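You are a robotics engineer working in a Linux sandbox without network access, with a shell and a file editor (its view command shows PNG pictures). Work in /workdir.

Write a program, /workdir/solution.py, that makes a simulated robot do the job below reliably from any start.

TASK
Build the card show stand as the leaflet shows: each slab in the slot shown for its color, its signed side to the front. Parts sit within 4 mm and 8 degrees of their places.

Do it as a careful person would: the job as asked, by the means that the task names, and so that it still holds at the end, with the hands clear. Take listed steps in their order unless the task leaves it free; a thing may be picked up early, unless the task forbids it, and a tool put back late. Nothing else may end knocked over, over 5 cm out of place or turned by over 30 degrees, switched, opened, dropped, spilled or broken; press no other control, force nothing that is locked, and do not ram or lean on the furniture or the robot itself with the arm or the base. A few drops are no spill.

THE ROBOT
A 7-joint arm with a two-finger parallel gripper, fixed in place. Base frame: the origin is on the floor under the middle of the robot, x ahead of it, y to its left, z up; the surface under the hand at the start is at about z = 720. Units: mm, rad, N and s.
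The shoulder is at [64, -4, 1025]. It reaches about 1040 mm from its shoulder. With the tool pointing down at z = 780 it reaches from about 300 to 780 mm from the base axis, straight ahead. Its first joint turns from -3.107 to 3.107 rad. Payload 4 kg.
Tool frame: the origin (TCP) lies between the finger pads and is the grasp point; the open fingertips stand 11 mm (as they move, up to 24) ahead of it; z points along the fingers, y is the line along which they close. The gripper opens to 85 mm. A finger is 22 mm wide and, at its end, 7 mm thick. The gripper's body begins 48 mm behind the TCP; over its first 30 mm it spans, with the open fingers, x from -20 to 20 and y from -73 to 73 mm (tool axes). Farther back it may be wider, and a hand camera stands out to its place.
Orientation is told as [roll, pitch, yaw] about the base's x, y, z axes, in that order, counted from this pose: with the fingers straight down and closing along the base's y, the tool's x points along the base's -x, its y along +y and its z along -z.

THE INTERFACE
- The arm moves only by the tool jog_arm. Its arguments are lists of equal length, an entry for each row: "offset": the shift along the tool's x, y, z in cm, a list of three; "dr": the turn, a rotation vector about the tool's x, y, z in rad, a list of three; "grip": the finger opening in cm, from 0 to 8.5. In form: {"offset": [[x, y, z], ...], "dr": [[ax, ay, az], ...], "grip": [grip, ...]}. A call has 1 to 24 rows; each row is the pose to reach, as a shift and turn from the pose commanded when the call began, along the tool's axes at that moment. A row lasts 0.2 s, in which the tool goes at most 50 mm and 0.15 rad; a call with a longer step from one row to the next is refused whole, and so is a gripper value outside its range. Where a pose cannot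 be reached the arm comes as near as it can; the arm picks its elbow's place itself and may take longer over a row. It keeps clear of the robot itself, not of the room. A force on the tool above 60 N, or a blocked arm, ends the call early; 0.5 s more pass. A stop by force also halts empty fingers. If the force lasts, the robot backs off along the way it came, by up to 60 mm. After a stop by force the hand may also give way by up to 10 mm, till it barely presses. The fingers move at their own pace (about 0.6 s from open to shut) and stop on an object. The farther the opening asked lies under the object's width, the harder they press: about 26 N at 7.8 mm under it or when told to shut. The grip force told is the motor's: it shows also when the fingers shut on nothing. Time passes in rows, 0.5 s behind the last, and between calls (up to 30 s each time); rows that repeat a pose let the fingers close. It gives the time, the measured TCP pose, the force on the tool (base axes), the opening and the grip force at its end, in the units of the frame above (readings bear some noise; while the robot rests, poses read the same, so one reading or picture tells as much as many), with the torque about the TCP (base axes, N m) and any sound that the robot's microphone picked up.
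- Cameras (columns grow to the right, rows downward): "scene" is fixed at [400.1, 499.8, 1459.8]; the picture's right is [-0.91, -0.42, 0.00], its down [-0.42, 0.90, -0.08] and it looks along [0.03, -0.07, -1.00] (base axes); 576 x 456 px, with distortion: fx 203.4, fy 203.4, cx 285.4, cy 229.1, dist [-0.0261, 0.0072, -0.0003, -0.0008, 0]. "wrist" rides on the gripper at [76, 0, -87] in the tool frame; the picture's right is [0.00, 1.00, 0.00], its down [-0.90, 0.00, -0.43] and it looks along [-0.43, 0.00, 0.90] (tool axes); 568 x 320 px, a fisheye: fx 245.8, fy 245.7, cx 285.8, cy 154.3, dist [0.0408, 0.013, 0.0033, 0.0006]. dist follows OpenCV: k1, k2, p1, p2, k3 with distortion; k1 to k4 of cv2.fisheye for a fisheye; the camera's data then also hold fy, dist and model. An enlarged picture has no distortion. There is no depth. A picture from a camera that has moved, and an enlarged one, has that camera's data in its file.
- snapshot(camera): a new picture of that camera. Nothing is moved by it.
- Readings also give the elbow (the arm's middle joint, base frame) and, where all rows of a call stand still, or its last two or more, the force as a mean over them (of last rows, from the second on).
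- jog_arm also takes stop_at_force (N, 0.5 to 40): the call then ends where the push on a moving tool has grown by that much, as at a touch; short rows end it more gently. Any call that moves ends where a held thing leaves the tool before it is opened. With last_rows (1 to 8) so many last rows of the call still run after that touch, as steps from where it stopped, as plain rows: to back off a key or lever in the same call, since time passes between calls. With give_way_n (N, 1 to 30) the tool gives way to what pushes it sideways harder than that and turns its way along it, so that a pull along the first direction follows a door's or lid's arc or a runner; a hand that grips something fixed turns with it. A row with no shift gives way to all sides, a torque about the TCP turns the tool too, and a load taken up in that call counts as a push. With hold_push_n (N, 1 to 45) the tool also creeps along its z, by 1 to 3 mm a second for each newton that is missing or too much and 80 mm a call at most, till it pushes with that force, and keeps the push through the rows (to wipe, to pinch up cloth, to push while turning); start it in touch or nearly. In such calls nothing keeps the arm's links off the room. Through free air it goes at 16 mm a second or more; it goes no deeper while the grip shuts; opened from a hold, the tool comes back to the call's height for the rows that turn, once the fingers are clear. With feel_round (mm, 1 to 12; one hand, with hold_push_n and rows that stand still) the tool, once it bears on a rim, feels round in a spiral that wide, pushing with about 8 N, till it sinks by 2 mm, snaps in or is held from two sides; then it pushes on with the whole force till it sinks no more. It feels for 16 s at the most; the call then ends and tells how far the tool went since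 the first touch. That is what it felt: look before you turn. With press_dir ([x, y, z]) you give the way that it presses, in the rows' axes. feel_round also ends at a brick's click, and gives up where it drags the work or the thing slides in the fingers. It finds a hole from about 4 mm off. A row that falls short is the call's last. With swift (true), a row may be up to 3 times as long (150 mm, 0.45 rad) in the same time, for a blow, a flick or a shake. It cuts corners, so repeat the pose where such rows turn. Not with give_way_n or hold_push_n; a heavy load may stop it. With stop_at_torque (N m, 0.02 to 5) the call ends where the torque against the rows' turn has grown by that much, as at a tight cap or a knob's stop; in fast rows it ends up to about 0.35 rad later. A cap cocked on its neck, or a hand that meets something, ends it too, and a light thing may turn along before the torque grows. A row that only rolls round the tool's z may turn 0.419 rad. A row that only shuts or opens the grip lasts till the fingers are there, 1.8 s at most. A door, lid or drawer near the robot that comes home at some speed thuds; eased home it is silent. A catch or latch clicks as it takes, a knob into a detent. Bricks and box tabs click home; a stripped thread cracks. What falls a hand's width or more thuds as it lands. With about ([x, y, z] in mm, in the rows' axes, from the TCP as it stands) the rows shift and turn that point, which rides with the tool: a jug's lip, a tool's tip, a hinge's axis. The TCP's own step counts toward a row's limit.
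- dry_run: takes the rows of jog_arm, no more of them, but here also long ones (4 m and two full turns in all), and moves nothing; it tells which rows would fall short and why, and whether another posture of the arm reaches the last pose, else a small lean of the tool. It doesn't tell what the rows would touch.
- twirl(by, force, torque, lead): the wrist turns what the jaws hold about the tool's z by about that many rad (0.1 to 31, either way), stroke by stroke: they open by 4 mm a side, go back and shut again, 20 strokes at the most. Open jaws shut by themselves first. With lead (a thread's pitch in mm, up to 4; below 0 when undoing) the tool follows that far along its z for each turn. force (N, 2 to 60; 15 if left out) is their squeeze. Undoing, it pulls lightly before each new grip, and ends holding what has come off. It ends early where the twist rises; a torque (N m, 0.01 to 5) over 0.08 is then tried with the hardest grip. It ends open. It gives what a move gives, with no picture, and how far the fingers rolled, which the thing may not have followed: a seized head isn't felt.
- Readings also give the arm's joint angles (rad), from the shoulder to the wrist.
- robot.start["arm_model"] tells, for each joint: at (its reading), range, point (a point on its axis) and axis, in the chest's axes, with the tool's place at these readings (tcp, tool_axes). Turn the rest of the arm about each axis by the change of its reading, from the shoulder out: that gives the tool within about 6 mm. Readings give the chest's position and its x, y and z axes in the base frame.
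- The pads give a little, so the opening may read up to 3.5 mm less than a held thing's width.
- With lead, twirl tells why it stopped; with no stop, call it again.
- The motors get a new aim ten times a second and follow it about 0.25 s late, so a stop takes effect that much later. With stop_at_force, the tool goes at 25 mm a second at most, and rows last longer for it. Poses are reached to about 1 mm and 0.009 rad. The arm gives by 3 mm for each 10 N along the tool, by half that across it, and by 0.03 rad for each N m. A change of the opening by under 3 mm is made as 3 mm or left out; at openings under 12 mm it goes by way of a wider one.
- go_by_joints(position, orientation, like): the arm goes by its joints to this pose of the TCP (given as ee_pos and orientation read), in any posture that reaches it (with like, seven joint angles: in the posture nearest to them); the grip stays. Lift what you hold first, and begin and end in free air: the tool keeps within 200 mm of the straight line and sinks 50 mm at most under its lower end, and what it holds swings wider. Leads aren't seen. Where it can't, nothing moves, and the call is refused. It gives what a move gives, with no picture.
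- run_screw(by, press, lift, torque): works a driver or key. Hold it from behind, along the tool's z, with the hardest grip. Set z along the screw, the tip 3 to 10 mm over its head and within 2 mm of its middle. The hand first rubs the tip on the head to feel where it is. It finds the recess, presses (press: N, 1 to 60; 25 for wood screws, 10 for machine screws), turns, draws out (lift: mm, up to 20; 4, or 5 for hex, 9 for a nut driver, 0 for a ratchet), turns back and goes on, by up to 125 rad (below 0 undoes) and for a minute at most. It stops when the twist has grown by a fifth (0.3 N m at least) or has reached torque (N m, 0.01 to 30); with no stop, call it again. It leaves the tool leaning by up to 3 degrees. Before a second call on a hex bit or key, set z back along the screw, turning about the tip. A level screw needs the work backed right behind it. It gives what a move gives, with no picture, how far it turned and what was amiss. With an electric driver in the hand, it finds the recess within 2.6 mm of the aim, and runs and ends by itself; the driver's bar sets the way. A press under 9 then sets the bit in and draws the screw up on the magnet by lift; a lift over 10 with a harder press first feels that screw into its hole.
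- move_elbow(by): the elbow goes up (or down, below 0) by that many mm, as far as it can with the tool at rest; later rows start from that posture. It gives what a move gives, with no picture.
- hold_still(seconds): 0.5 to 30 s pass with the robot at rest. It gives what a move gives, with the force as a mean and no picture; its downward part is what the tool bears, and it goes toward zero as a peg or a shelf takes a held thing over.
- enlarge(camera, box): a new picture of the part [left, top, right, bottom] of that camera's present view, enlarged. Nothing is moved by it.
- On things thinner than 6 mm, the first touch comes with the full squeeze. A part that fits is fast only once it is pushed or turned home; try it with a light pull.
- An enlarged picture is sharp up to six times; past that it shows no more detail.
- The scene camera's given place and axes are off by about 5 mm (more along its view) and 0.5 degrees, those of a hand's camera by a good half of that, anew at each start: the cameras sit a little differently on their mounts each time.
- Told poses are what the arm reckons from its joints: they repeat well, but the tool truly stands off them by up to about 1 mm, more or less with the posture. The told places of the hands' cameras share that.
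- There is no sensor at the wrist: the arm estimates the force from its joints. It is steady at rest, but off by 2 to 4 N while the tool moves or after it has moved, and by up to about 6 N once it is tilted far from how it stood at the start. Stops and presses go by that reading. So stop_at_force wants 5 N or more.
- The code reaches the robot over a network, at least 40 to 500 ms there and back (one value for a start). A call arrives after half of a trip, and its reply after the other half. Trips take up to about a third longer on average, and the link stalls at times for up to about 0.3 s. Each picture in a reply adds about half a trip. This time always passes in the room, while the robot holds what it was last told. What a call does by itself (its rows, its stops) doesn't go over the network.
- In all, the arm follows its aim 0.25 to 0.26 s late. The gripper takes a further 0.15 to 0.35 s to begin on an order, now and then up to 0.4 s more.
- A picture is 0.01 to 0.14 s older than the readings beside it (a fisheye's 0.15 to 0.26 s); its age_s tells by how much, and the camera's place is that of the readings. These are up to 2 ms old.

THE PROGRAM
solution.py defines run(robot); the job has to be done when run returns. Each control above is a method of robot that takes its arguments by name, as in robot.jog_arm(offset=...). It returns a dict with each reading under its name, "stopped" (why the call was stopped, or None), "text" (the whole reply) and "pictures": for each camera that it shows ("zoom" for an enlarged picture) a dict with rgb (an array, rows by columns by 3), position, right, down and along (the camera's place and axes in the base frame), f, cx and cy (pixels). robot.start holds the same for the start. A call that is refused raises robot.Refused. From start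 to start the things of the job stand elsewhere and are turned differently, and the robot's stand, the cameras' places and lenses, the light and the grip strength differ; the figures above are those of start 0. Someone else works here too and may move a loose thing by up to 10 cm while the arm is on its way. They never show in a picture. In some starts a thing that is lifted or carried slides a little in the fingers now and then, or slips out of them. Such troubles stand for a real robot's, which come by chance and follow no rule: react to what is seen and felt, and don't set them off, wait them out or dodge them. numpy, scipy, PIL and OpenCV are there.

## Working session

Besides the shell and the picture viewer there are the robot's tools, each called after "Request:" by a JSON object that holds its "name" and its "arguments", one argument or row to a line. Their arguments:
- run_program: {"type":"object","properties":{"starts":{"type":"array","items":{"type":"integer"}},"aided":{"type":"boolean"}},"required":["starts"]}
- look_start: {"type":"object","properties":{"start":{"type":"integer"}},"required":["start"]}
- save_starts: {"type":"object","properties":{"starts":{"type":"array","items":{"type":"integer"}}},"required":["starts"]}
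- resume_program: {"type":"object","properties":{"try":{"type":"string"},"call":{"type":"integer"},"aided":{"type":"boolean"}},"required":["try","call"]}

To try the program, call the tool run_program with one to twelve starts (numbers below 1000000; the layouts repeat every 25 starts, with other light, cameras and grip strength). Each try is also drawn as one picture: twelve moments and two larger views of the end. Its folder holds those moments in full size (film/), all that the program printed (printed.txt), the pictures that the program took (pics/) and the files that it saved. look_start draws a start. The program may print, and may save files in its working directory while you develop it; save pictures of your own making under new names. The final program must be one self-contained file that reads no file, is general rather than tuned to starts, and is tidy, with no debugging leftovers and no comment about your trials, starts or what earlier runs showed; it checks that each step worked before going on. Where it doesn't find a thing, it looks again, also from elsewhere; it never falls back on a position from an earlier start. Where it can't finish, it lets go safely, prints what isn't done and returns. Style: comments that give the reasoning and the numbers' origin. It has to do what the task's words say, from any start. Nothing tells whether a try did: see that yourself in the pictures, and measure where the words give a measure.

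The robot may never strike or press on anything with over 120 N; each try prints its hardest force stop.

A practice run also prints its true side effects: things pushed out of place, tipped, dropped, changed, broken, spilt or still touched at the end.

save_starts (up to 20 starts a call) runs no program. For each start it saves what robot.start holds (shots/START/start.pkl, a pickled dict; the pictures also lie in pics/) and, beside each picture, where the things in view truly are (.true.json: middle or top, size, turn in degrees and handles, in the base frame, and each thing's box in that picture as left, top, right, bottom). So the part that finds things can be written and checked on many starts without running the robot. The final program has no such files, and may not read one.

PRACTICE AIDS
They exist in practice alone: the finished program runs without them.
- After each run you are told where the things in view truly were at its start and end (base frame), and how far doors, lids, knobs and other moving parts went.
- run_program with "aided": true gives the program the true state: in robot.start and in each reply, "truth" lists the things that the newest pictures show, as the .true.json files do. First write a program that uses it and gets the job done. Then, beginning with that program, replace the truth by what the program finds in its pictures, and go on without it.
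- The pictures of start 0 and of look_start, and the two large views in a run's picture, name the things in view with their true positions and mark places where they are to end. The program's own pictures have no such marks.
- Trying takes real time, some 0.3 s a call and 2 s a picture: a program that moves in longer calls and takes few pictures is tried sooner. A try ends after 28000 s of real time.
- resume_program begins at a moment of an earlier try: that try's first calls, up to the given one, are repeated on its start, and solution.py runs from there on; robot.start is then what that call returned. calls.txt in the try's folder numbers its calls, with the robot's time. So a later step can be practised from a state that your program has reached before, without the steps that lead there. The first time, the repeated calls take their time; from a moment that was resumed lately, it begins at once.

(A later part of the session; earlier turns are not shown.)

```bash
cd /workdir && cat src/d_motion.py
```

```text
# ----------------------------------------------------------------------------
# What the arm can reach, and paths
# ----------------------------------------------------------------------------
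SHOULDER = np.array([60.0, 0.0, 1025.0])      # these four follow from the arm's model
UPPER_ARM, FOREARM, WRIST = 421.0, 314.0, 309.0
DOWN = frame(turn=Y * np.pi)                  # the tool at orientation [0, 0, 0]
HIGH = 1080.0                                 # over the finished stand (1002), with 50 mm to sink


class Trouble(Exception):
    """A step has not worked out. The part is then looked for and tried anew."""


def tool_at(at, yaw=0.0, tilt=0.0):
    """The tool pointing down with its camera opposite the heading `yaw`.

    The tilt is about the closing line; above 0 the camera looks more steeply down.
    """
    return frame(at, Z * yaw) @ DOWN @ frame(turn=Y * tilt)


def elbow_for(tool):
    """The elbow's highest place for this pose of the tool, its axis, and the wrist's place."""
    way = put(tool, -Z * WRIST) - SHOULDER
    cosine = (UPPER_ARM ** 2 + way @ way - FOREARM ** 2) / (2 * UPPER_ARM * norm(way))
    lift, axis = np.arccos(np.clip(cosine, -1, 1)), unit(np.cross(Z, way))
    upper_arm = UPPER_ARM * (np.cos(lift) * unit(way) + np.sin(lift) * np.cross(unit(way), axis))
    return SHOULDER + upper_arm, axis, SHOULDER + way


def posture(tool):
    """With the elbow up: shoulder to wrist in mm, the wrist's bend, and joints 7 and 5."""
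    elbow, elbow_axis, wrist = elbow_for(tool)
    far, forearm = norm(wrist - SHOULDER), unit(wrist - elbow)
    # The wrist bends backward rather than turn round.
    hinge = np.cross(forearm, tool[:3, 2])
    hinge *= 1 if hinge @ elbow_axis > 0 else -1
    return (far, np.arccos(forearm @ tool[:3, 2]), wrap(heading(hinge @ tool[:3, :3]) + np.pi / 2),
            np.arctan2(hinge @ np.cross(elbow_axis, forearm), hinge @ elbow_axis))


def excess(tool):
    """Below 0 the pose is in easy reach; at 1 the arm is stretched or its wrist bent right in.

    The wrist reaches 735 mm and bends by 2.04 rad.
    """
    far, bend = posture(tool)[:2]
    return max((far - 718) / 10, (bend - 1.9) / 0.07)


def reachable(tool):
    """The elbow folds to 243 mm, and the last joint ends at 3.05 rad."""
    far, _, roll, _ = posture(tool)
    return excess(tool) <= 1 and far > 270 and abs(roll) < 3.02


def within_reach(tool, tip, allowed):
    """The pose, leaned toward the robot about the tip (tool axes) till its excess is allowed."""
    if excess(tool) <= allowed:
        return tool
    about = put(tool, tip)
    axis = unit(np.cross(about - SHOULDER, put(tool, -Z * WRIST) - SHOULDER))
    low, high = 0.0, 1.0
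    for _ in range(10):
        lean = (low + high) / 2
        low, high = (lean, high) if excess(turned(tool, axis * lean, about)) > allowed else (low, lean)
    return turned(tool, axis * high, about)


def straight(tool, tip, shift):
    """The way from a pose on which the tip makes this shift, as a function of 0 to 1."""
    allowed = max(excess(tool), 0)
    return lambda share: within_reach(shifted(tool, shift * share), tip, allowed)


def column(tool, tip, rise):
    return straight(tool, tip, Z * rise)


def stretch(way, start, end):
    return lambda share: way(start + (end - start) * share)


def swing(a, b, tip, joints):
    """The way from a to b on an arc round the robot, as a function of 0 to 1.

    The hand turns that way round on which the last joint does not meet its stop.
    """
    def numbers(tool):
        lean = np.cross(-Z, tool[:3, 2])
        lean = unit(lean) * np.arctan2(norm(lean), -tool[2, 2])
        x, y, z = put(tool, tip) - SHOULDER
        yaw = heading(-(frame(turn=-lean) @ tool)[:3, 0])
        return np.array([np.hypot(x, y), np.arctan2(y, x), z, yaw, *lean])

    first, change = numbers(a), numbers(b) - numbers(a)
    # Joints 5 and 7 together twist the hand, and joint 3 takes over some of it.
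    now = joints[6] + joints[4] + 0.5 * joints[2]
    now += wrap(sum(posture(a)[2:]) - now)
    expected = sum(posture(b)[2:]) - now + change[1]
    change[3] = expected + wrap(change[3] - expected)
    allowed = max(excess(a), excess(b), 0)

    def way(share):
        radius, bearing, z, yaw, *lean = first + change * share
        at = SHOULDER + [radius * np.cos(bearing), radius * np.sin(bearing), z]
        return within_reach(frame(at, lean) @ tool_at((0, 0, 0), yaw) @ frame(-tip), tip, allowed)
    return way


def line(a, b):
    return lambda share: between(a, b, share)


def stride(a, b, shift, turn):
    """The step from a to b as a multiple of the allowed shift or turn."""
    step = inv(a) @ b
    return max(norm(step[:3, 3]) / shift, norm(turn_of(step)) / turn)


def samples(way, shift=10.0, turn=0.06, eased=False):
    """Poses along a way, no farther apart than this. Eased, they start and end slowly."""
    count = max(1, int(np.ceil(stride(way(0), way(1), shift, turn))))
    while True:
        shares = np.linspace(0, 1, count + 1)
        if eased:
            speed = np.minimum(1, np.minimum(np.arange(count) + 1, count - np.arange(count)) / 2.5)
            shares = np.r_[0, np.cumsum(speed)] / speed.sum()
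        poses = [way(share) for share in shares]
        worst = max(stride(p, q, shift, turn) for p, q in zip(poses, poses[1:]))
        if worst <= 1:
            return poses
        if count > 400:
            raise Trouble("no smooth path")
        count = int(count * min(worst, 2)) + 1


def route(start, goal, moving, tip, room, joints):
    """Up, across and down, at the lowest height that passes everything by 25 mm."""
    heights = np.array([put(pose, tip)[2] for pose in (start, goal)])
    height = heights.max()
    margin = 25.0
    while height < 1300:
        up, down = column(start, tip, height - heights[0]), column(goal, tip, height - heights[1])
        across = swing(up(1), down(1), tip, joints)
        if all(moving.at(pose).gap(room, margin) >= margin for pose in samples(across, 25, 0.15)):
            return [up, across, stretch(down, 1, 0)]
        height += 15
    raise Trouble("no clear path")


# ----------------------------------------------------------------------------
# The arm
# ----------------------------------------------------------------------------
class Arm:
    """Moves the tool. Rows count from the pose last commanded, so that pose is kept here."""

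    def __init__(self, robot):
        self.robot = robot
        self.read(robot.start)
        self.aim, self.opening = self.pose, min(self.width, FULL_OPEN)
        camera = robot.start["pictures"]["wrist"]
        axes = np.array([camera["right"], camera["down"], camera["along"]], float).T
        self.mount = inv(self.pose) @ frame(camera["position"], Rotation.from_matrix(axes).as_rotvec())
        self.gain, self.model, self.stuck = None, robot.start["arm_model"], False

    def read(self, reply):
        turn = Rotation.from_euler("xyz", reply["orientation"]).as_rotvec()
        self.pose = frame(reply["ee_pos"], turn) @ DOWN
        self.width, self.force = reply["width"], np.array(reply["force"], float)
        self.joints, self.elbow = reply["joint angles"], reply["elbow"]
        self.stopped, self.fell_short = reply["stopped"], "out of reach" in reply["text"]

    def call(self, control, **arguments):
        try:
            return getattr(self.robot, control)(**arguments)
        except self.robot.Refused as refusal:
            raise Trouble(f"{control} was refused ({refusal})") from refusal

    def rows(self, poses):
        steps, turns = inv(self.aim) @ np.array(poses), [0 * Z]
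        for turn in map(turn_of, steps):
            # Past half a turn, the rotation vector has to grow on rather than flip.
            turns.append(min(turn, turn - 2 * np.pi * unit(turn), key=lambda t: norm(t - turns[-1])))
        return {"offset": (steps[:, :3, 3] / 10).tolist(), "dr": np.array(turns[1:]).tolist(),
                "grip": [self.opening / 10] * len(steps)}

    def can_go(self, *ways):
        """Asks the robot whether it can follow the ways from its present posture.

        A forearm that has turned over (joint 5) leaves the wrist little room, so that never does.
        """
        if self.stuck or abs(self.joints[4]) > 2.2:
            return False
        poses = [pose for way in ways for pose in samples(way, 60.0, 0.3)[1:]]
        try:
            reply = self.call("dry_run", **self.rows(poses[::-(1 + len(poses) // 24)][::-1]))
        except Trouble:
            return False
        return not re.search(r"row \d", str(reply.get("would fall short")))

    def follow(self, poses, rest=2, **options):
        """Runs through the poses and rests at the last. False if the call was cut short."""
        poses = list(poses) + [poses[-1]] * rest
        # At most 20 rows, so that no call turns by more than half a turn.
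        for part in np.array_split(np.array(poses), 1 + (len(poses) - 1) // 20):
            rows = self.rows(part)
            self.read(self.call("jog_arm", **rows, **options))
            turning = norm(rows["dr"], axis=1).max() > 0.004
            self.aim = part[-1]
            if self.stopped or stride(self.aim, self.pose, 6.0, 0.035) > (1 if self.fell_short else 4):
                self.aim = self.pose if turning else shifted(self.aim, (self.pose - self.aim)[:3, 3])
                if "left the tool" in (self.stopped or ""):
                    raise Trouble("the part slipped out of the fingers")
                return False
        return True

    def go(self, *ways):
        """Follows the ways through free air, at 200 mm/s at most."""
        poses = [self.aim] + [pose for way in ways if stride(way(0), way(1), 0.02, 1e-4) > 1
                              for pose in samples(way, 40.0, 0.14, eased=True)[1:]]
        if len(poses) == 1:
            return
        if self.follow(poses[1:]):
            # Poses are reached to 1 mm and 0.009 rad. If this one is not, then some stop has
            # left the robot with another commanded pose than the one kept here.
            if stride(self.aim, self.pose, 3.0, 0.012) > 1:
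                self.aim = self.pose
                self.follow(samples(line(self.aim, poses[-1]))[1:])
            return
        why, self.stuck = self.stopped or "out of reach", not self.stopped
        if self.stuck:
            # From a joint's stop, the one sure way is back.
            passed = poses[:1 + np.argmin([stride(pose, self.pose, 40.0, 0.14) for pose in poses])]
            self.follow(samples(line(self.aim, passed[-1]), 40.0, 0.14) + passed[::-1])
        raise Trouble(f"a move was cut short ({why})")

    def raise_elbow(self):
        """As the hand turns, the elbow swings out and sinks, toward the things on the table."""
        sunk = elbow_for(self.aim)[0][2] - self.elbow[2]
        if sunk > 40:
            self.read(self.call("move_elbow", by=float(min(sunk - 10, 400))))

    def tool_for(self, joints):
        """The tool's pose at these joint angles, by the arm's model."""
        model = self.model
        tool = frame(model["tcp"], Rotation.from_matrix(np.transpose(model["tool_axes"])).as_rotvec())
        for angle, at, axis, point in list(zip(joints, model["at"], model["axis"], model["point"]))[::-1]:
            tool = turned(tool, np.multiply(axis, angle - at), point)
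        return shifted(tool, SHOULDER * Z)

    def by_joints(self, joints, tool=None, halvings=3):
        """Takes up a posture. Where the robot finds no way there, it goes in two halves."""
        tool = self.tool_for(joints) if tool is None else tool
        angles = Rotation.from_matrix((tool @ inv(DOWN))[:3, :3]).as_euler("xyz")
        try:
            self.read(self.call("go_by_joints", position=tool[:3, 3].tolist(), orientation=angles.tolist(),
                                like=[float(angle) for angle in joints]))
        except Trouble:
            if not halvings:
                raise
            self.by_joints(np.add(joints, self.joints) / 2, None, halvings - 1)
            self.by_joints(joints, tool, halvings - 1)
        self.aim = self.pose

    def untwist(self, tip):
        """Takes up the plain posture, with the elbow up and the tool down, high over the table.

        The forearm and the hand turn back while the wrist is straight, so that nothing swings wide.
        """
        rise = max(HIGH - put(self.aim, tip)[2], 0)
        self.follow(samples(column(self.aim, tip, rise), 30.0, 0.1))
        bearing, (*_, forearm, bend, roll) = heading(self.aim[:3, 3]), self.joints
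        straightened = np.array([bearing, 0, 0, 2, forearm, np.copysign(0.15, bend), roll])
        for joints in ((straightened + self.joints) / 2, straightened, straightened * [1, 1, 1, 1, 0, 1, 0]):
            self.by_joints(joints)
        plain = tool_at((380 * np.cos(bearing), 380 * np.sin(bearing), HIGH), bearing + np.pi) @ frame(-tip)
        self.by_joints([bearing, 0.1, 0, 1.5, 0, 1.5, 0], plain)
        self.stuck = False

    def feel(self, way, force, step=5.0):
        """Follows a way slowly. False if it met that much force.

        The reading is off by up to 6 N. So 7 N is the lightest touch that can be felt,
        10 to 12 N guard a move that should touch nothing, 18 to 25 N one that may rub.
        """
        return self.follow(samples(way, step, 0.03)[1:], rest=1, stop_at_force=force)

    def settle(self, tip, at):
        """Brings the tip (tool axes) onto a point, by shifts alone.

        The wrist's joints stick by up to 0.005 rad, so small turns would not be followed.
        """
        for _ in range(3):
            miss = at - put(self.pose, tip)
            if norm(miss[:2]) < 0.25 and abs(miss[2]) < 0.6:
                break
            self.follow([shifted(self.aim, miss * 0.9)], rest=1)

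    def grip(self, opening):
        self.opening = float(np.clip(opening, 0, FULL_OPEN))
        self.follow([self.aim], rest=1)

    def look(self, points=None, box=None):
        """An enlarged picture from the hand camera: of a box, or of these points."""
        if box is None:
            seen = put(inv(self.pose @ self.mount), points)
            off = np.hypot(seen[:, 0], seen[:, 1])[:, None] + 1e-9
            pixels = seen[:, :2] / off * np.arctan2(off, seen[:, 2:]) * 250 + [286, 154]
            # Beyond this frame an enlargement is stretched too much to be of use.
            pixels = np.clip(pixels, [110, 8], [460, 312])
            low, high = pixels.min(0) - 8, pixels.max(0) + 8
            size = np.clip((high - low).max(), 90, 318)
            low = np.clip((low + high - size) / 2, 0, np.array([567, 319]) - size)
            box = [*low, *(low + size)]
        picture = self.call("enlarge", camera="wrist", box=[int(v) for v in box])["pictures"]["zoom"]
        return View(picture, self.mount, self.pose, self.width, self.gain)
```

```bash
cd /workdir && sed -n 1,420p src/f_build.py
```

```text
# ----------------------------------------------------------------------------
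# Keeping track of where everything is
# ----------------------------------------------------------------------------
WIDE = (126, 0, 445, 319)         # the largest square of the hand camera's picture


def camera_at(eye, yaw, tilt):
    """The tool's pose that brings the camera there."""
    tool = tool_at((0, 0, 0), yaw, tilt)
    return shifted(tool, eye - put(tool, CAMERA_AT))


def facing(point, distance, yaw, tilt):
    """The tool's pose that has a point in the middle of the picture's free upper part."""
    sight = tool_at((0, 0, 0), yaw, tilt)[:3, :3] @ unit(np.array([-0.17, 0, 1]))
    return camera_at(point - sight * distance, yaw, tilt)


def best_fit(*fits):
    return max(fits, key=lambda f: f[1])


def leanings(shape, pose):
    """Where a part that stands in a slot may be: a slab may lean by 0.1 rad either way."""
    if shape.kind != "slab" or not upright(pose):
        return [pose]
    return [frame(pose[:3, 3], Z * heading(pose[:3, 0])) @ frame(turn=X * a)
            for a in np.linspace(-0.1, 0.1, 9)]


class Bench:
    """The arm and the things round it, with all the looking that they take."""

    def __init__(self, robot):
        self.arm = Arm(robot)
        self.base, self.parts = kit()
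        self.rack, self.foam = Part("rack", rack_shape()), Part("foam", foam_shape())
        self.held, self.grasp = None, None
        self.last_hold = None     # the tool's pose when the grasp was last measured
        self.calibrated = False

    def known(self, *leaving_out):
        """All things whose place is known, but for the one in the hand."""
        return [part for part in [self.base, self.rack, self.foam] + self.parts
                if part.pose is not None and part is not self.held and part not in leaving_out]

    def room(self, *leaving_out):
        return sum((part.solid() for part in self.known(*leaving_out)), Solid())

    def load(self):
        """The held part in the tool's axes."""
        return self.held.shape.solid.at(inv(self.grasp)) if self.held else Solid()

    def tip(self):
        """The point that leads the way, in the tool's axes."""
        return put(inv(self.grasp), self.held.shape.tip) if self.held else fingertip(self.arm.opening)

    def hiding(self, view, *leaving_out):
        return self.room(*leaving_out) + self.load().at(view.tool)

    def stand(self):
        """The wooden parts that are built so far, and their shape as a whole."""
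        built, home = [p for p in [self.base] + self.parts if p.built], inv(self.base.pose)
        members = [p for p in built if p.shape.kind != "slab"]
        slabs = sum((p.solid() for p in built if p not in members), Solid())
        return members, assembly([(p.shape, home @ p.pose) for p in members], slabs.at(home))

    def move_stand(self, pose):
        move = pose @ inv(self.base.pose)
        for part in [self.base] + [p for p in self.parts if p.built]:
            part.pose = move @ part.pose

    def cross_to(self, goal):
        """Goes up and across to over a pose. Returns the way down to it."""
        arm, tip = self.arm, self.tip()
        moving = hand(arm.width if self.held else arm.opening) + self.load()
        ways = route(arm.aim, goal, moving, tip, self.room(), arm.joints)
        if not arm.can_go(*ways):
            arm.untwist(tip)
            ways = route(arm.aim, goal, moving, tip, self.room(), arm.joints)
            if not arm.can_go(*ways):
                raise Trouble("a pose is out of reach")
        arm.go(*ways[:2])
        arm.raise_elbow()
        return ways[2]

    def travel(self, goal):
        self.arm.go(self.cross_to(within_reach(goal, self.tip(), 1)))

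    # --- looking round -------------------------------------------------------
    def sweep(self, bearings, side):
        """Pictures of the table within reach, from above everything on it (leaflet: 985)."""
        if abs(bearings[-1] - np.degrees(heading(self.arm.pose[:3, 3]))) < np.ptp(bearings) / 2:
            bearings = bearings[::-1]
        views = []
        for bearing in np.radians(bearings):
            eye = np.array([620 * np.cos(bearing), 620 * np.sin(bearing), 1185])
            self.travel(camera_at(eye, bearing + np.pi + side * np.pi / 2, 0.2))
            views.append(self.arm.look(box=WIDE))
        if self.arm.gain is None:
            self.arm.gain = np.median([view.balance() for view in views], axis=0)
        for view in views:
            view.gain = self.arm.gain
        return views

    def viewpoints(self, points, count, room, normal=None):
        """Tool poses that see these points from different sides, each as freely as can be.

        With a normal, the points are on a plate, either face of which is to be seen.
        """
        middle, options = points.mean(0), []
        for yaw, tilt, far in itertools.product(np.arange(16) * np.pi / 8,
                                                (-0.5, -0.15, 0.17, 0.5, 0.85, 1.1), (300, 400)):
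            tool = facing(middle, far, yaw, tilt)
            sight = unit(middle - put(tool, CAMERA_AT))
            squareness = 1 if normal is None else abs(sight @ normal)
            if squareness > 0.4 and strain(tool) < np.inf and hand(FULL_OPEN).at(tool).gap(room) >= 30:
                hidden = room.hides(put(tool, CAMERA_AT), points).mean()
                options.append((strain(tool) + 1.5 * hidden + far / 500 - min(squareness, 0.65), sight, tool))
        chosen = []
        while options and len(chosen) < count:
            chosen.append(min(options, key=lambda o: o[0] - min(
                [0.7] + [norm(o[1] - other[1]) for other in chosen])))
            options = [o for o in options if norm(o[1] - chosen[-1][1]) > 0.25]
        return [tool for _, _, tool in chosen]

    def look_from(self, tool, points):
        self.arm.opening = FULL_OPEN
        self.travel(tool)
        return self.arm.look((points[:, None] + 30 * np.array([X, Y, -X, -Y])).reshape(-1, 3))

    def views_round(self, points, count, room):
        tools = sorted(self.viewpoints(points, count, room), key=lambda tool: posture(tool)[2])
        return [self.look_from(tool, points) for tool in tools]

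    def find_stand(self, views):
        """Finds the base, with what is built on it. Returns whether it was found."""
        if self.base.pose is None:
            found = find(views, self.base.shape, Solid())
            self.base.pose = found[0] if found else None
            return bool(found)
        members, stand = self.stand()
        others = self.room(*members)
        pose = fit(views, stand, self.base.pose, resting(3, 0.02, 0.2), others, reach=4)[0]
        good, total = borne_out(views, stand, pose, others)
        found = [pose] if good > 0.6 * total else find(views, stand, Solid(), 1, pose[:3, 3])
        if found:
            self.move_stand(found[0])
        return bool(found)

    def calibrate(self):
        """Finds how the hand camera really sits, from the base's edges seen from six sides.

        Its told pose is out by some 3 mm and 0.3 degrees on each axis, far more than the joints' play.
        """
        base, views, poses = self.base, [], []
        first = np.sign(posture(self.arm.pose)[2])
        for turn, tilt in ((2.2, 0.2), (1.1, 0.2), (0, -0.25), (0, 0.55), (-1.1, 0.0), (-2.2, 0.2)):
            middle = base.pose[:3, 3]
            self.travel(facing(middle, 340, heading(middle) + np.pi + first * turn, tilt))
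            view = self.arm.look(base.solid().dots())
            pose = climb(view, base.shape, base.pose, [22, 22, 8, 0, 0, 0.06])[0]
            pose, mark = fit([view], base.shape, pose, [4, 4, 4, 0.01, 0.01, 0.02])
            if mark < 0.7:
                raise Trouble("the base is not where it was")
            views.append(view)
            poses.append(pose)
        seen = [Sighting(view, base.shape, pose, Solid(), 1.0) for view, pose in zip(views, poses)]

        def misses(values):
            mount, pose = frame(values[:3], values[3:6]), base.pose @ frame(values[6:9], values[9:12])
            return np.concatenate([s.misses(pose, shifted(s.view.pose @ mount, slack))
                                   for s, slack in zip(seen, values[12:].reshape(-1, 3))])

        # Unknowns: the mount, the base's pose, and the arm's own error at each view.
        prior = np.r_[[4] * 3, [0.01] * 3, 6, 6, 1.5, 0.002, 0.002, 0.03, [0.25] * 3 * len(views)]
        values = np.zeros(len(prior))
        for tolerance in (30, 3, 0.7):
            values = solve(misses, seen, prior, values, tolerance)
        if np.abs(values[12:]).max() > 1.5 or np.median(np.abs(misses(values))) > 0.3:
            raise Trouble("the views of the base do not agree")
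        self.arm.mount = self.arm.mount @ frame(values[:3], values[3:6])
        base.pose = base.pose @ frame(values[6:9], values[9:12])
        self.calibrated = True

    def forget(self, part):
        part.pose, part.built = None, False

    def check_parts(self, views):
        """Forgets the places of those things that the pictures do not show there."""
        for part in self.known(self.base)[::-1]:
            if not any(other.built and part in other.needs for other in self.parts):
                # A knock may leave the posts leaning in their holes, with all that they bear.
                sways = (0, 0.03, -0.03, 0.06, -0.06) if part.built else [0]
                if not any(self.still_there(part, views, sway) for sway in sways):
                    self.forget(part)

    def still_there(self, part, views, sway):
        shape, others = part.shape, self.room(part)
        pose = turned(part.pose, self.base.pose[:3, 0] * sway, [*part.pose[:2, 3], BASE_TOP])
        prior = resting(0.5 if part.built else 1.5, 0.01, 0.2)
        pose = best_fit(*(fit(views, shape, guess, prior, others)
                          for guess in (leanings(shape, pose) if part.built else [pose])))[0]
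        good, total = borne_out(views, shape, pose, others, False)
        if shape.kind == "slab" and total > 25 and good > 0.45 * total and not sway:
            part.pose = pose
        return total <= 25 or good > 0.45 * total

    def find_standing(self, views):
        """Looks for missing parts that stand as in the kit, and for the blocks that bear them."""
        lost = [part for part in self.parts if part.pose is None]
        stand = sum((part.solid() for part in self.known() if part.built), Solid())
        for shape in dict.fromkeys(part.shape for part in lost):
            alike = [part for part in lost if part.shape is shape]
            # What would reach into the stand does not stand at the kit's height.
            found = [pose for pose in find(views, shape, self.room(), len(alike))
                     if shape.solid.at(pose).gap(stand) > -2]
            # The nearer one first: it would be in the way of the other.
            for part, pose in zip(alike, sorted(found, key=lambda pose: norm(pose[:2, 3]))):
                part.pose, part.side_known = pose, shape.kind != "slab"
        for tray in (self.rack, self.foam):
            if tray.pose is None:
                self.find_tray(tray, views)

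    def find_tray(self, tray, views):
        shape, room = tray.shape, self.room()
        feet = np.reshape([part.pose[:3, 3] for part in self.parts if part in self.known() and not part.built
                           and (part.shape.kind == "slab") == (tray is self.rack)], (-1, 3))

        def holes_match(pose):
            """The foam's holes are on one side. They show, or else parts stand in them."""
            filled = Solid(shape.holes).at(pose).distance(feet) < 0
            return borne_out(views, shape, pose, room)[0] + 10 * filled.sum()

        for pose in find(views, shape, room, 1, np.median(feet, axis=0) if len(feet) else None):
            tray.pose = max((pose @ spin for spin in spins(2)), key=holes_match)

    def find_fallen(self, part, views, around):
        """Looks for a part that may lie in any way: first in these views, then from close by."""
        shape, room, wrong = part.shape, self.room(), Solid()
        alike = sum((p.solid() for p in self.known() if p.shape.colour == shape.colour), Solid())
        holes = sum((Solid(p.shape.holes).at(p.pose) for p in self.known()), Solid())

        def found_near(pose):
            # Until the close views tell otherwise, the hand keeps clear of that place.
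            part.pose, part.side_known = pose, shape.kind != "slab"
            close = self.views_round(part.solid().dots()[::8], 4, room)
            pose, mark = hunt(close, shape, room, alike, holes, put(pose, shape.core), 160, [pose])
            part.pose = pose if mark > 0.5 else None
            self.read_label(part, close)
            return mark > 0.5

        # A slab may have dropped into its own slot, with its cap above what a sweep takes in.
        if (shape.kind == "slab" and all(p.built for p in part.needs)
                and norm((part.seat.pose()[:3, 3] - around)[:2]) < 100 and found_near(part.seat.pose())):
            return
        for _ in range(2):
            pose, mark = hunt(views, shape, room + wrong, alike, holes, around, 450)
            if mark < 0.2 or found_near(pose):
                return
            wrong += Solid([(frame(put(pose, shape.core)), (50, 50, 25))])

    def read_label(self, part, views):
        """Names a slab's pose so that its signed side is -y, if the views tell."""
        if part.pose is not None and not part.side_known:
            votes = sum(signed_side(view, part.shape, part.pose, self.room(part)) for view in views)
            part.side_known = votes != 0
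            if votes < 0:
                part.pose = part.pose @ frame(turn=Z * np.pi)

    def look_for_label(self, part):
        """Looks at a slab's faces, to learn which is signed; the other slabs are read on the way."""
        def cap(slab):
            return put(slab.pose, slab.shape.core + np.outer([-26, 0, 26], X) - Z * 5)

        if part.pose is None or part.side_known:
            return
        for tool in self.viewpoints(cap(part), 3, self.room(part), part.pose[:3, 1]):
            unread = [slab for slab in self.known() if not slab.side_known
                      and norm(slab.pose[:3, 3] - part.pose[:3, 3]) < 200]
            view = self.look_from(tool, np.vstack([cap(slab) for slab in unread]))
            for slab in unread:
                self.read_label(slab, [view])
            if part.side_known:
                return

    def note_built(self, part):
        """Counts a part as built if it sits in its joint, the right way round."""
        if part.pose is not None and part.side_known and all(p.built for p in part.needs):
            for turn in part.seat.turns:
                off = part.offset(part.pose @ turn)
                if norm(off[:3, 3]) < 3 and norm(turn_of(off)) < 0.14:
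                    part.pose, part.built = part.pose @ turn, True

    def survey(self, around):
        """Finds the stand and all parts; where one is missing, looks again from elsewhere.

        around: where a missing part is most likely to be.
        """
        views, stand_found = [], False
        self.arm.opening = FULL_OPEN
        for bearings, side in ((np.arange(0, 76, 15), 1), (np.arange(-22, 100, 15), -1)):
            views += self.sweep(bearings, side)
            if not stand_found:
                stand_found = self.find_stand(views)
                if not stand_found:
                    continue
                if not self.calibrated:
                    self.calibrate()
                for view in views:
                    view.pose = view.tool @ self.arm.mount
                self.check_parts(views)
            self.find_standing(views)
            for part in self.parts:
                if part.pose is None and (around is not None or side < 0):
                    self.find_fallen(part, views, self.base.pose[:3, 3] if around is None else around)
            if all(part.pose is not None for part in self.parts):
                break
        if not stand_found:
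            raise Trouble("the base is not to be seen")
        for part in self.parts:
            self.look_for_label(part)
            self.note_built(part)

    # --- looking closely -----------------------------------------------------
    def see_loose(self, part):
        """Measures a part that is about to be picked up. Returns whether it had shifted."""
        shape, before = part.shape, part.pose
        view, others, prior = self.arm.look(part.solid().dots()), self.room(part), resting(2.5, 0.05, 0.3)
        if np.sum(~shape.faint[visible(view, shape, before, others)[0]]) < 20:
            return False          # the palm hides a lying slab's cap: the last measure has to do
        pose, mark = fit([view], shape, before, prior, others, reach=3.0)
        if mark < 0.92:
            near = [climb(view, shape, before, resting(12, 0.2, 0), others)[0]]
            pose, mark = best_fit((pose, mark), *(fit([view], shape, guess, prior, others)
                                                  for guess in near + leanings(shape, before)))
        if mark < 0.6:
            self.forget(part)
            raise Trouble(f"the {part.name} is not where it was")
        part.pose = pose
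        return stride(before, pose, 5.0, 0.07) > 1

    def see_stand(self, view):
        """Measures the stand anew: the arm's reckoning changes a little with its posture."""
        members, stand = self.stand()
        others, pose = self.hiding(view, *members), self.base.pose
        if len(visible(view, stand, pose, others)[0]) < 20:
            return
        pose, mark = fit([view], stand, pose, resting(1.5, 0.008, 0.4), others)
        if mark < 0.7:
            near = climb(view, stand, self.base.pose, resting(15, 0.1, 0), others)[0]
            pose, mark = best_fit((pose, mark), fit([view], stand, near, resting(2, 0.02), others))
        if mark < 0.55:
            raise Trouble("the stand is not where it was")
        self.move_stand(pose)

    def see_held(self, view):
        """Measures how the part sits in the fingers. Returns whether it has slid.

        Seen end-on, its pitch is hard to tell. But its weight can only draw it downward
        between the pads, so the ways that were down since the last look are searched first.
        """
        shape, others, pose = self.held.shape, self.room(), view.tool @ inv(self.grasp)
        pivot = self.grasp @ frame(fingertip(self.arm.width) - Z * 8)
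        now, then = (unit(-tool[2, :3] * (X + Z)) for tool in (view.tool, self.last_hold))
        downs = unit(np.linspace(now, then, 1 + round(norm(now - then) / 0.15)))
        self.last_hold, tries = view.tool, []
        # A slab that slides in its own plane keeps most of its edges in place, so it has to fit better.
        unmoved = 0.95 if by_faces(shape, self.grasp) else 0.88
        for slide, down in [(0, now), *itertools.product(np.arange(1.5, 30, 1.5), downs)]:
            prior = [*np.hypot([0.12, 0.3, 0.12], down * (1.5 if slide else 0.3)), 0.001, 0.001, 0.002]
            found, mark = fit([view], shape, shifted(pose, view.tool[:3, :3] @ down * slide),
                              prior, others, pivot, 1.2)
            tries.append((found, mark - 0.04 * (slide > 0) - 0.002 * slide - 0.06 * norm(down - now)))
            if slide == 0 and mark > unmoved:
                break
        found, mark = best_fit(*tries)
        if mark < 0.7:
            # It may have swivelled, or be held by so little that it leans between the pads.
            loose = [2, 0.3, 2, 0.01, 0.03, 0.002]
            searches = ((pose, [30, 0, 30, 0, 0.3, 0]), (found, [3, 0, 5, 0.06, 0.08, 0]),
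                        (pose, [2, 0, 2, 0, 0.8, 0]))
            near = [climb(view, shape, start, spread, others, pivot)[0] for start, spread in searches]
            free, better = best_fit(*(fit([view], shape, guess, loose, others, pivot) for guess in near))
            if better > mark + 0.1:
                found, mark = free, better - 0.1
        if mark < 0.55:
            raise Trouble(f"the {self.held.name} is not in the hand as it was")
        self.grasp = inv(found) @ view.tool
        return stride(pose, found, 2.0, 0.02) > 1

    def see_joint(self, seat, *more_points):
        """One picture of the held part and its seat, so that the camera's errors cancel.

        Returns whether either had shifted.
        """
        before, carrier = seat.pose(), seat.carrier
        around = put(before, self.held.shape.tip + Z * seat.depth) + 55 * np.array([X, Y, -X, -Y])
        view = self.arm.look(np.vstack([put(self.arm.pose, self.load().dots()), around, *more_points]))
        slid = self.see_held(view)
        if carrier.built:
            self.see_stand(view)
        if carrier is not self.base and seat.depth:
            prior = resting(0.4, 0.003, 0.3) if carrier.built else resting(1.5, 0.01, 0.3)
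            carrier.pose = fit([view], carrier.shape, carrier.pose, prior, self.hiding(view, carrier),
                               reach=1.5 if carrier.built else 2.5)[0]
        return slid or stride(before, seat.pose(), 3.0, 0.02) > 1

    def see_built(self, part, views):
        """Measures a part in the stand. Returns its pose, and the mark that the views give it."""
        shape, target, others = part.shape, part.seat.pose(), self.room(part)
        pivot, lean = frame(shape.tip), 0.02 if shape.kind == "post" else 0.1
        # About the play of a joint. The wooden parts rest on flat shoulders, which keep them level.
        seated = [0.7, 0.5, 0.5, 0.015 if shape.kind == "slab" else 0.003, 0.005, 0.01]
        pose, mark = best_fit(*(fit(views, shape, guess, seated, others, pivot, 2.0)
                                for guess in leanings(shape, target)))
        if mark < 0.75:
            # It may have stuck on its way down.
```

```bash
cd /workdir && sed -n 420,800p src/f_build.py
```

```text
            # It may have stuck on its way down.
            near = [climb(view, shape, shifted(target, Z * 8), [2, 2, 12, 1.5 * lean, 0.06, 0.02],
                          others, pivot)[0] for view in views]
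            high, better = best_fit(*(fit(views, shape, guess, [0.7, 0.7, 4, lean, 0.02, 0.01], others, pivot)
                                      for guess in near))
            if better > mark + 0.1:
                return high, better
        return pose, mark


# ----------------------------------------------------------------------------
# The job
# ----------------------------------------------------------------------------
# Where a blocked part is tried next, in mm: along the pads, between which it may have
# swivelled unseen, and across them. The steps are a little under the joints' play.
PECKS = ((0, 0), (0, 0), (1.2, 0), (-1.2, 0), (0, 0.9), (0, -0.9), (2.4, 0), (-2.4, 0), (3.6, 0), (-3.6, 0))
ATTEMPTS = 12             # grips on one part; turning a fallen one round takes up to three
TROUBLES, SEARCHES = 30, 2    # fresh starts in all, and for parts that were not found


class Builder(Bench):
    def __init__(self, robot):
        super().__init__(robot)
        self.failed = []          # tool poses at which a grip did not work out
        self.setbacks = 0         # with the present grip

    def in_the_way(self, part, seat):
        """The loose parts that take up a seat's room."""
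        solid = part.shape.solid.at(seat.pose())
        return [other for other in self.parts if other in self.known(part) and not other.built
                and solid.gap(other.solid(), LEAST_GAP) < LEAST_GAP]

    def seat_lists(self, part, to_stand=True):
        """Where a part can go, best first: in the stand, or where it can be taken anew."""
        shape = part.shape

        def free(seats):
            return [seat for seat in seats if not self.in_the_way(part, seat)]

        def plain(*turns):
            tops = [top for top in (self.foam, self.base) if top.pose is not None]
            return plain_seats(shape, [frame(turn=t * np.pi / 2) for t in turns], tops, self.room(part))

        if to_stand and part.side_known and all(p.built for p in part.needs):
            yield free([part.seat])
        if shape.kind == "slab" and self.rack.pose is not None:
            yield free([Seat(self.rack, frame((x, y, -RACK_DEEP)), spins(2), RACK_DEEP)
                        for x, y in RACK_SLOTS])
        if shape.kind == "post" and self.foam.pose is not None:
            yield free([Seat(self.foam, frame((x, y, 0)), spins(4), FOOT) for x, y in FOAM_HOLES])
        yield plain(*{"slab": [X, -X], "post": [X], "rail": [0 * X]}[shape.kind])
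        if shape.kind != "post":
            yield plain(Y, -Y)        # from a rail's end or a slab's side, it is turned on by a new grip

    def pick(self, part):
        """Grips a part and lifts it clear. Where it has been moved meanwhile, the grip is planned anew."""
        arm = self.arm
        part.attempts += 1
        for _ in range(4):
            grip = plan_grip(part, self.seat_lists(part), self.room(part), self.failed)
            if grip is None:
                self.push(part)
                raise Trouble(f"the {part.name} could not be gripped where it was")
            self.failed.append(part.pose @ grip.grasp)
            arm.opening = grip.opening
            self.travel(straight(part.pose @ grip.grasp, fingertip(grip.opening), grip.approach)(1))
            outside, gripped = arm.aim, False
            try:
                gripped = not self.see_loose(part) and self.close_on(part, grip)
            finally:
                if not gripped:
                    arm.grip(grip.opening)
                    arm.feel(line(arm.aim, outside), 25)
            self.failed.pop()
            if gripped:
                break
        else:
            raise Trouble(f"the {part.name} keeps shifting")
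        # The pads centre the part and square it; the rest of its pose stays as it was seen.
        slip = inv(grip.grasp) @ inv(part.pose) @ arm.pose
        self.grasp = grip.grasp @ frame(slip[:3, 3] * (X + Z), turn_of(slip) * Y)
        self.held, self.last_hold, self.setbacks, part.built = part, arm.pose, 0, False
        for shift in grip.shifts:
            if not arm.feel(line(arm.aim, shifted(arm.aim, shift)), 18):
                raise Trouble(f"the {part.name} does not come out")

    def close_on(self, part, grip):
        """Feels its way round the part and grips it. False if a last look shows it has shifted."""
        arm, tip = self.arm, fingertip(grip.opening)
        for start, end in ((1, 0.2), (0.2, 0)):
            way = straight(part.pose @ grip.grasp, tip, grip.approach)
            arm.go(line(arm.aim, way(start)))
            arm.settle(tip, put(way(start), tip))
            # A touch in the last 2 mm is with what the part lies on.
            if not arm.feel(stretch(way, start, end), 12) and norm(put(arm.pose, tip) - put(way(0), tip)) > 2:
                raise Trouble(f"the fingers met something on the way to the {part.name}")
            if end and self.see_loose(part):
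                return False
        arm.settle(tip, put(way(0), tip))
        arm.grip(0)
        if not -3.5 < arm.width - width_of(part.shape, grip.grasp) < 1.5:
            raise Trouble(f"the fingers missed the {part.name}")
        return True

    def push(self, part):
        """Pushes a fallen part to where it may be gripped. Gives the part up if that can't be done."""
        arm, in_hole = self.arm, part.shape.kind != "rail" and upright(part.pose)
        plan = None if in_hole else plan_push(part, self.room(part), self.failed)
        if plan is None:
            part.attempts = ATTEMPTS
            return
        first, last = plan
        self.failed.append(first)
        arm.opening, above = 0, shifted(first, Z * 30)
        self.travel(above)
        self.forget(part)
        arm.feel(line(arm.aim, first), 7, step=3.0)
        behind = arm.aim
        arm.feel(line(behind, last @ inv(first) @ behind), 10)
        arm.go(line(arm.aim, shifted(behind, Z * LEAST_GAP)))

    def best_placing(self):
        part = self.held
        for seats in self.seat_lists(part, self.setbacks < 2):
            placing = cheapest(placings(part, seats, self.grasp, self.room()))[1]
            if placing:
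                return placing
        self.setbacks += 3
        raise Trouble(f"the {part.name} can't be put in as it is held")

    def carry(self):
        """Brings the held part over its seat, with a look from above before coming down."""
        arm = self.arm
        for _ in range(5):
            placing = self.best_placing()
            self.cross_to(placing.pose(-40) @ self.grasp)
            if self.see_joint(placing.seat, placing.seat.carrier.solid().dots()):
                continue
            hover, tip = placing.pose(-HOVER) @ self.grasp, self.tip()
            rise = put(arm.aim, tip)[2] - put(hover, tip)[2]
            way = column(hover, tip, rise)
            arm.go(line(arm.aim, way(1)), stretch(way, 1, 25 / rise))
            # Should the part have slid since, it touches early.
            if arm.feel(stretch(way, 25 / rise, 0), 10):
                return placing
            arm.go(column(arm.aim, tip, 25))
        raise Trouble(f"the {self.held.name} keeps shifting")

    def insert(self, placing):
        """Feels the part into its seat; where it bears on the rim, looks and tries again.

        Returns False if the part or the seat has shifted so that the way needs planning anew.
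        """
        arm, tip = self.arm, self.held.shape.tip
        closing = unit(arm.aim[:3, 1] * (X + Y))
        # A post's chamfer leads it in under a firmer push; other parts would swivel in the pads.
        push = 14 if self.held.shape.kind == "post" and placing.depth else 7
        # Lengthwise, the rack's slots have 4 mm of play and the stand's 1.5 mm.
        wider = 2.5 if placing.guided and placing.seat.carrier is self.rack else 1
        for along, across in PECKS:
            if self.see_joint(placing.seat):
                return False
            aside = wider * along * np.cross(closing, Z) + across * closing
            over, inside = shifted(placing.pose(-2.5), aside), placing.pose(placing.depth)
            if not arm.feel(line(arm.aim, over @ self.grasp), 12):
                raise Trouble(f"the {self.held.name} touches too early")
            arm.settle(self.tip(), put(over, tip))
            # On a plain top it goes on until it touches.
            way = put(inside, tip) + aside - put(over, tip) - Z * 6 * (not placing.depth)
            start = arm.aim
            arm.feel(line(start, shifted(start, way)), push, step=2.0)
            self.check_grip()
            if put(arm.pose, self.tip())[2] < put(inside, tip)[2] + np.clip(0.45 * placing.depth, 2, 8):
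                return True
            arm.go(line(arm.aim, shifted(start, Z * (HOVER - 2.5))))
        raise Trouble(f"the {self.held.name} does not go in")

    def check_grip(self):
        if self.arm.width < width_of(self.held.shape, self.grasp) - 3.5:
            raise Trouble(f"the {self.held.name} slipped out of the fingers")

    def release(self, placing):
        arm, part = self.arm, self.held
        drift = (arm.pose - placing.pose(placing.depth) @ self.grasp)[:3, 3] * (X + Y)
        parting = shifted(placing.parting(self.grasp), drift)
        arm.grip(placing.opening)
        self.held, part.pose = None, placing.seat.pose()
        if placing.seat is not part.seat:
            part.pose = part.pose @ placing.spin
        if placing.guided:
            arm.follow(samples(line(arm.aim, parting), 4.0, 0.03)[1:])
        # The fingers have to be clear of the part's top before their opening changes again.
        under = part.solid().dots()[:, 2].max() - hand(placing.opening).at(arm.aim).dots()[:, 2].min()
        arm.go(column(arm.aim, self.tip(), max(LOOK_RISE, under + 15)))

    def check_built(self, part, views):
        part.built = False
        part.pose, mark = self.see_built(part, views)
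        self.note_built(part)
        if mark < 0.55 or not part.built:
            self.forget(part)
            raise Trouble(f"the {part.name} is not in its place")

    def deliver(self):
        """Puts the held part in the stand, or else down where it can be taken in a better way."""
        part = self.held
        for _ in range(4):
            placing = self.carry()
            if self.insert(placing):
                break
        else:
            raise Trouble(f"the {part.name} keeps shifting")
        self.release(placing)
        if placing.seat is part.seat:
            view = self.arm.look(part.solid().dots())
            self.see_stand(view)
            self.check_built(part, [view])
        elif placing.depth:
            # From straight above, a part that has jammed at a slant looks like one that stands.
            views = self.views_round(part.solid().dots()[::8], 3, self.room(part))
            if not self.still_there(part, views, 0):
                self.forget(part)
                raise Trouble(f"the {part.name} does not stand where it was put")

    def set_down(self):
        """Lowers what the fingers hold, however it sits there, on a free top, and lets go."""
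        arm, room = self.arm, self.room()
        spots = [put(top.pose, (x, y, 0)) for top in (self.foam, self.base) if top.pose is not None
                 for x in (-60, 0, 60) for y in (-40, 0, 40)]
        tools = [tool_at(spot + Z * 90, yaw) for spot in spots for yaw in np.arange(8) * np.pi / 4]
        moving = hand(FULL_OPEN) + self.load()
        # The most room round the hand and the part's foot, at the least strain.
        tool = min(tools, key=lambda t: strain(t) - min(
            room.distance(t[:3, 3] - Z * np.array([[0], [30]])).min(),
            moving.at(shifted(t, Z * 70)).gap(room, 60)) / 30)
        self.travel(shifted(tool, Z * 110))
        arm.feel(column(arm.aim, fingertip(0), tool[2, 3] - 64 - arm.aim[2, 3]), 7, step=4.0)
        arm.grip(arm.width + 20)

    def straighten(self, part, beyond):
        """Stands a leaning slab upright: the parted fingers take its top and guide it over the slot.

        It rests on the finger toward which it leans, 2.75 mm off their middle, so they go beyond.
        """
        arm, room, opened = self.arm, self.room(part), hand(STRADDLE)
        tip, target = fingertip(STRADDLE), part.seat.pose()
        top = Z * (SLAB_HIGH - 7)
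        lean = put(part.pose, top) - put(target, top)

        def work_out(first, last):
            return squeeze(room, (line(first, last), opened), (column(first, tip, 110), opened),
                           (column(last, tip, 110), opened)), (first, last)

        options, rolls = [], (0, 0.09, -0.09, 0.17, 0.25)
        for yaw, tilt, roll in itertools.product((0, np.pi), np.arange(-3, 4) / 5, rolls):
            tool = target @ frame(top, X * roll) @ tool_at((0, 0, 0), yaw, tilt) @ frame(-tip)
            first, last = shifted(tool, lean), shifted(tool, -beyond * unit(lean))
            options.append((abs(tilt) + 2 * abs(roll) + strain(first, last),
                            functools.partial(work_out, first, last)))
        poses = cheapest(options)[1]
        if poses is None:
            self.forget(part)
            raise Trouble(f"the {part.name} leans and can't be reached")
        arm.opening, way = STRADDLE, column(poses[0], tip, 20)
        self.travel(way(1))
        arm.settle(tip, put(way(1), tip))
        if arm.feel(stretch(way, 1, 0), 8):
            arm.follow(samples(line(arm.aim, poses[1]), 2.0, 0.03)[1:], rest=4)
        arm.go(column(arm.aim, tip, LOOK_RISE))

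    def inspect(self):
        """Looks the finished stand over. Returns the slabs that lean by over 1.7 degrees.

        That much puts a slab's top 4 mm and its middle 2 mm off its place.
        """
        slabs = [part for part in self.parts if part.shape.kind == "slab"]
        caps = np.vstack([put(part.seat.pose(), part.shape.core + np.outer([-40, 0, 40], X))
                          for part in slabs])
        views = self.views_round(caps + Z * 16, 3, self.room())
        for view in views:
            # The stand itself tells where the camera was, so that all views agree.
            before = self.base.pose
            self.see_stand(view)
            view.pose = before @ inv(self.base.pose) @ view.pose
            self.move_stand(before)
        for part in slabs:
            self.check_built(part, views)
        return [part for part in slabs if norm(turn_of(part.offset())[:2]) > 0.03]

    def recover(self):
        """Gets clear after a step that did not work out. Returns where things may have fallen.

        Returns None where the part is still well held and another try is due.
        """
        arm, part = self.arm, self.held
        around = put(arm.pose, self.tip())
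        arm.read(arm.call("hold_still", seconds=1.0))
        if part and arm.width < 2:
            self.held = None
            self.forget(part)
        arm.feel(column(arm.aim, self.tip(), 40), 25, step=10.0)
        if self.held:
            self.setbacks += 1
            if self.setbacks < 4 and arm.width > width_of(part.shape, self.grasp) - 3.5:
                return None
            self.set_down()
            around, self.held = put(arm.pose, self.tip()), None
            self.forget(part)
        arm.go(column(arm.aim, self.tip(), max(1000 - arm.aim[2, 3], 0)))
        return around

    def next_part(self):
        """The leaflet's next part, or what lies in its place; a later one where it can't be had."""
        for part in self.parts:
            if not part.built and part.pose is not None and all(p.built for p in part.needs):
                part = (self.in_the_way(part, part.seat) + [part])[0]
                if part.attempts < ATTEMPTS:
                    return part
        return None

    def work(self):
        """Builds on until all is done or a step does not work out. Returns what is not in place."""
        while self.held or self.next_part():
            if not self.held:
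                part = self.next_part()
                self.look_for_label(part)
                self.pick(part)
            self.deliver()
        if all(part.built for part in self.parts):
            leaning = self.inspect()
            # A slab stands by itself while its top is within 6 mm, so each pass may go further.
            for beyond in (2.5, 3.5, 4.5, 5.5):
                for part in leaning:
                    self.straighten(part, beyond)
                leaning = leaning and self.inspect()
            return leaning
        return [part for part in self.parts if not part.built]

    def build(self):
        """Returns the parts that are not in their places."""
        troubled, searches = False, 0
        for _ in range(TROUBLES):
            try:
                around = self.recover() if troubled else None
                if not self.held:
                    self.survey(around)
                missing = self.work()
                # With the other parts out of the way, one that was hidden may show.
                unseen = [part.name for part in missing if part.pose is None]
                if not unseen or searches == SEARCHES:
                    return missing
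                searches += 1
                raise Trouble(f"the {unseen[0]} was not found")
            except (Trouble, ValueError) as trouble:
                # ValueError is what numpy makes of a picture that leaves a fit without data.
                print(f"Trying again: {trouble}.")
                troubled = True
        return [part for part in self.parts if not part.built] or self.parts

    def leave(self):
        """Lets go of anything still held and lifts the hand clear."""
        if self.held:
            self.set_down()
            self.held = None
        self.arm.go(column(self.arm.aim, self.tip(), max(HIGH - self.arm.aim[2, 3], 0)))


def run(robot):
    builder = Builder(robot)
    missing = builder.build()
    try:
        builder.leave()
    except Trouble as trouble:
        print(f"The hand may not be clear: {trouble}.")
    if missing:
        print("Not done:", ", ".join(part.name for part in missing))
    else:
        print("The stand is built.")
```

View /workdir/runs/040_start12/film.png

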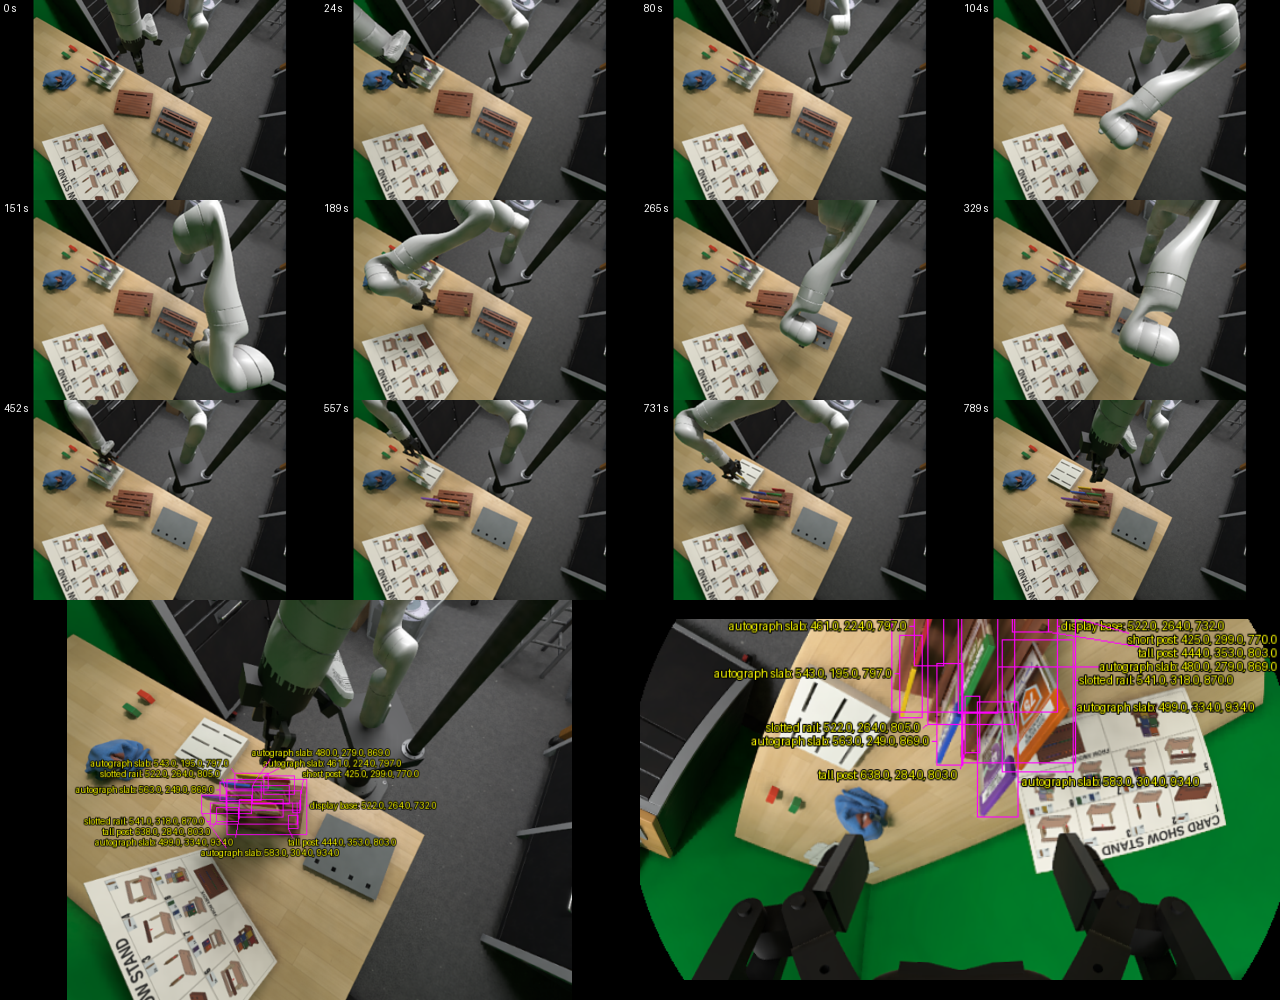

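```bash
cd /workdir && python3 - <<'E'
import cv2,glob,numpy as np
ims=[]
for s in range(12,24):
    fs=sorted(glob.glob(f'runs/040_start{s}/pics/*_zoom.png'))[-3:]
    row=[cv2.resize(cv2.imread(f),(330,330),interpolation=cv2.INTER_AREA) for f in fs]
    cv2.putText(row[0],str(s),(5,25),0,0.9,(0,255,255),2)
    ims.append(np.hstack(row))
cv2.imwrite('m.png',np.vstack([np.hstack(ims[i:i+2]) for i in range(0,6,2)]))
cv2.imwrite('m2.png',np.vstack([np.hstack(ims[i:i+2]) for i in range(6,12,2)]))
E
```

```text
(no output)
```

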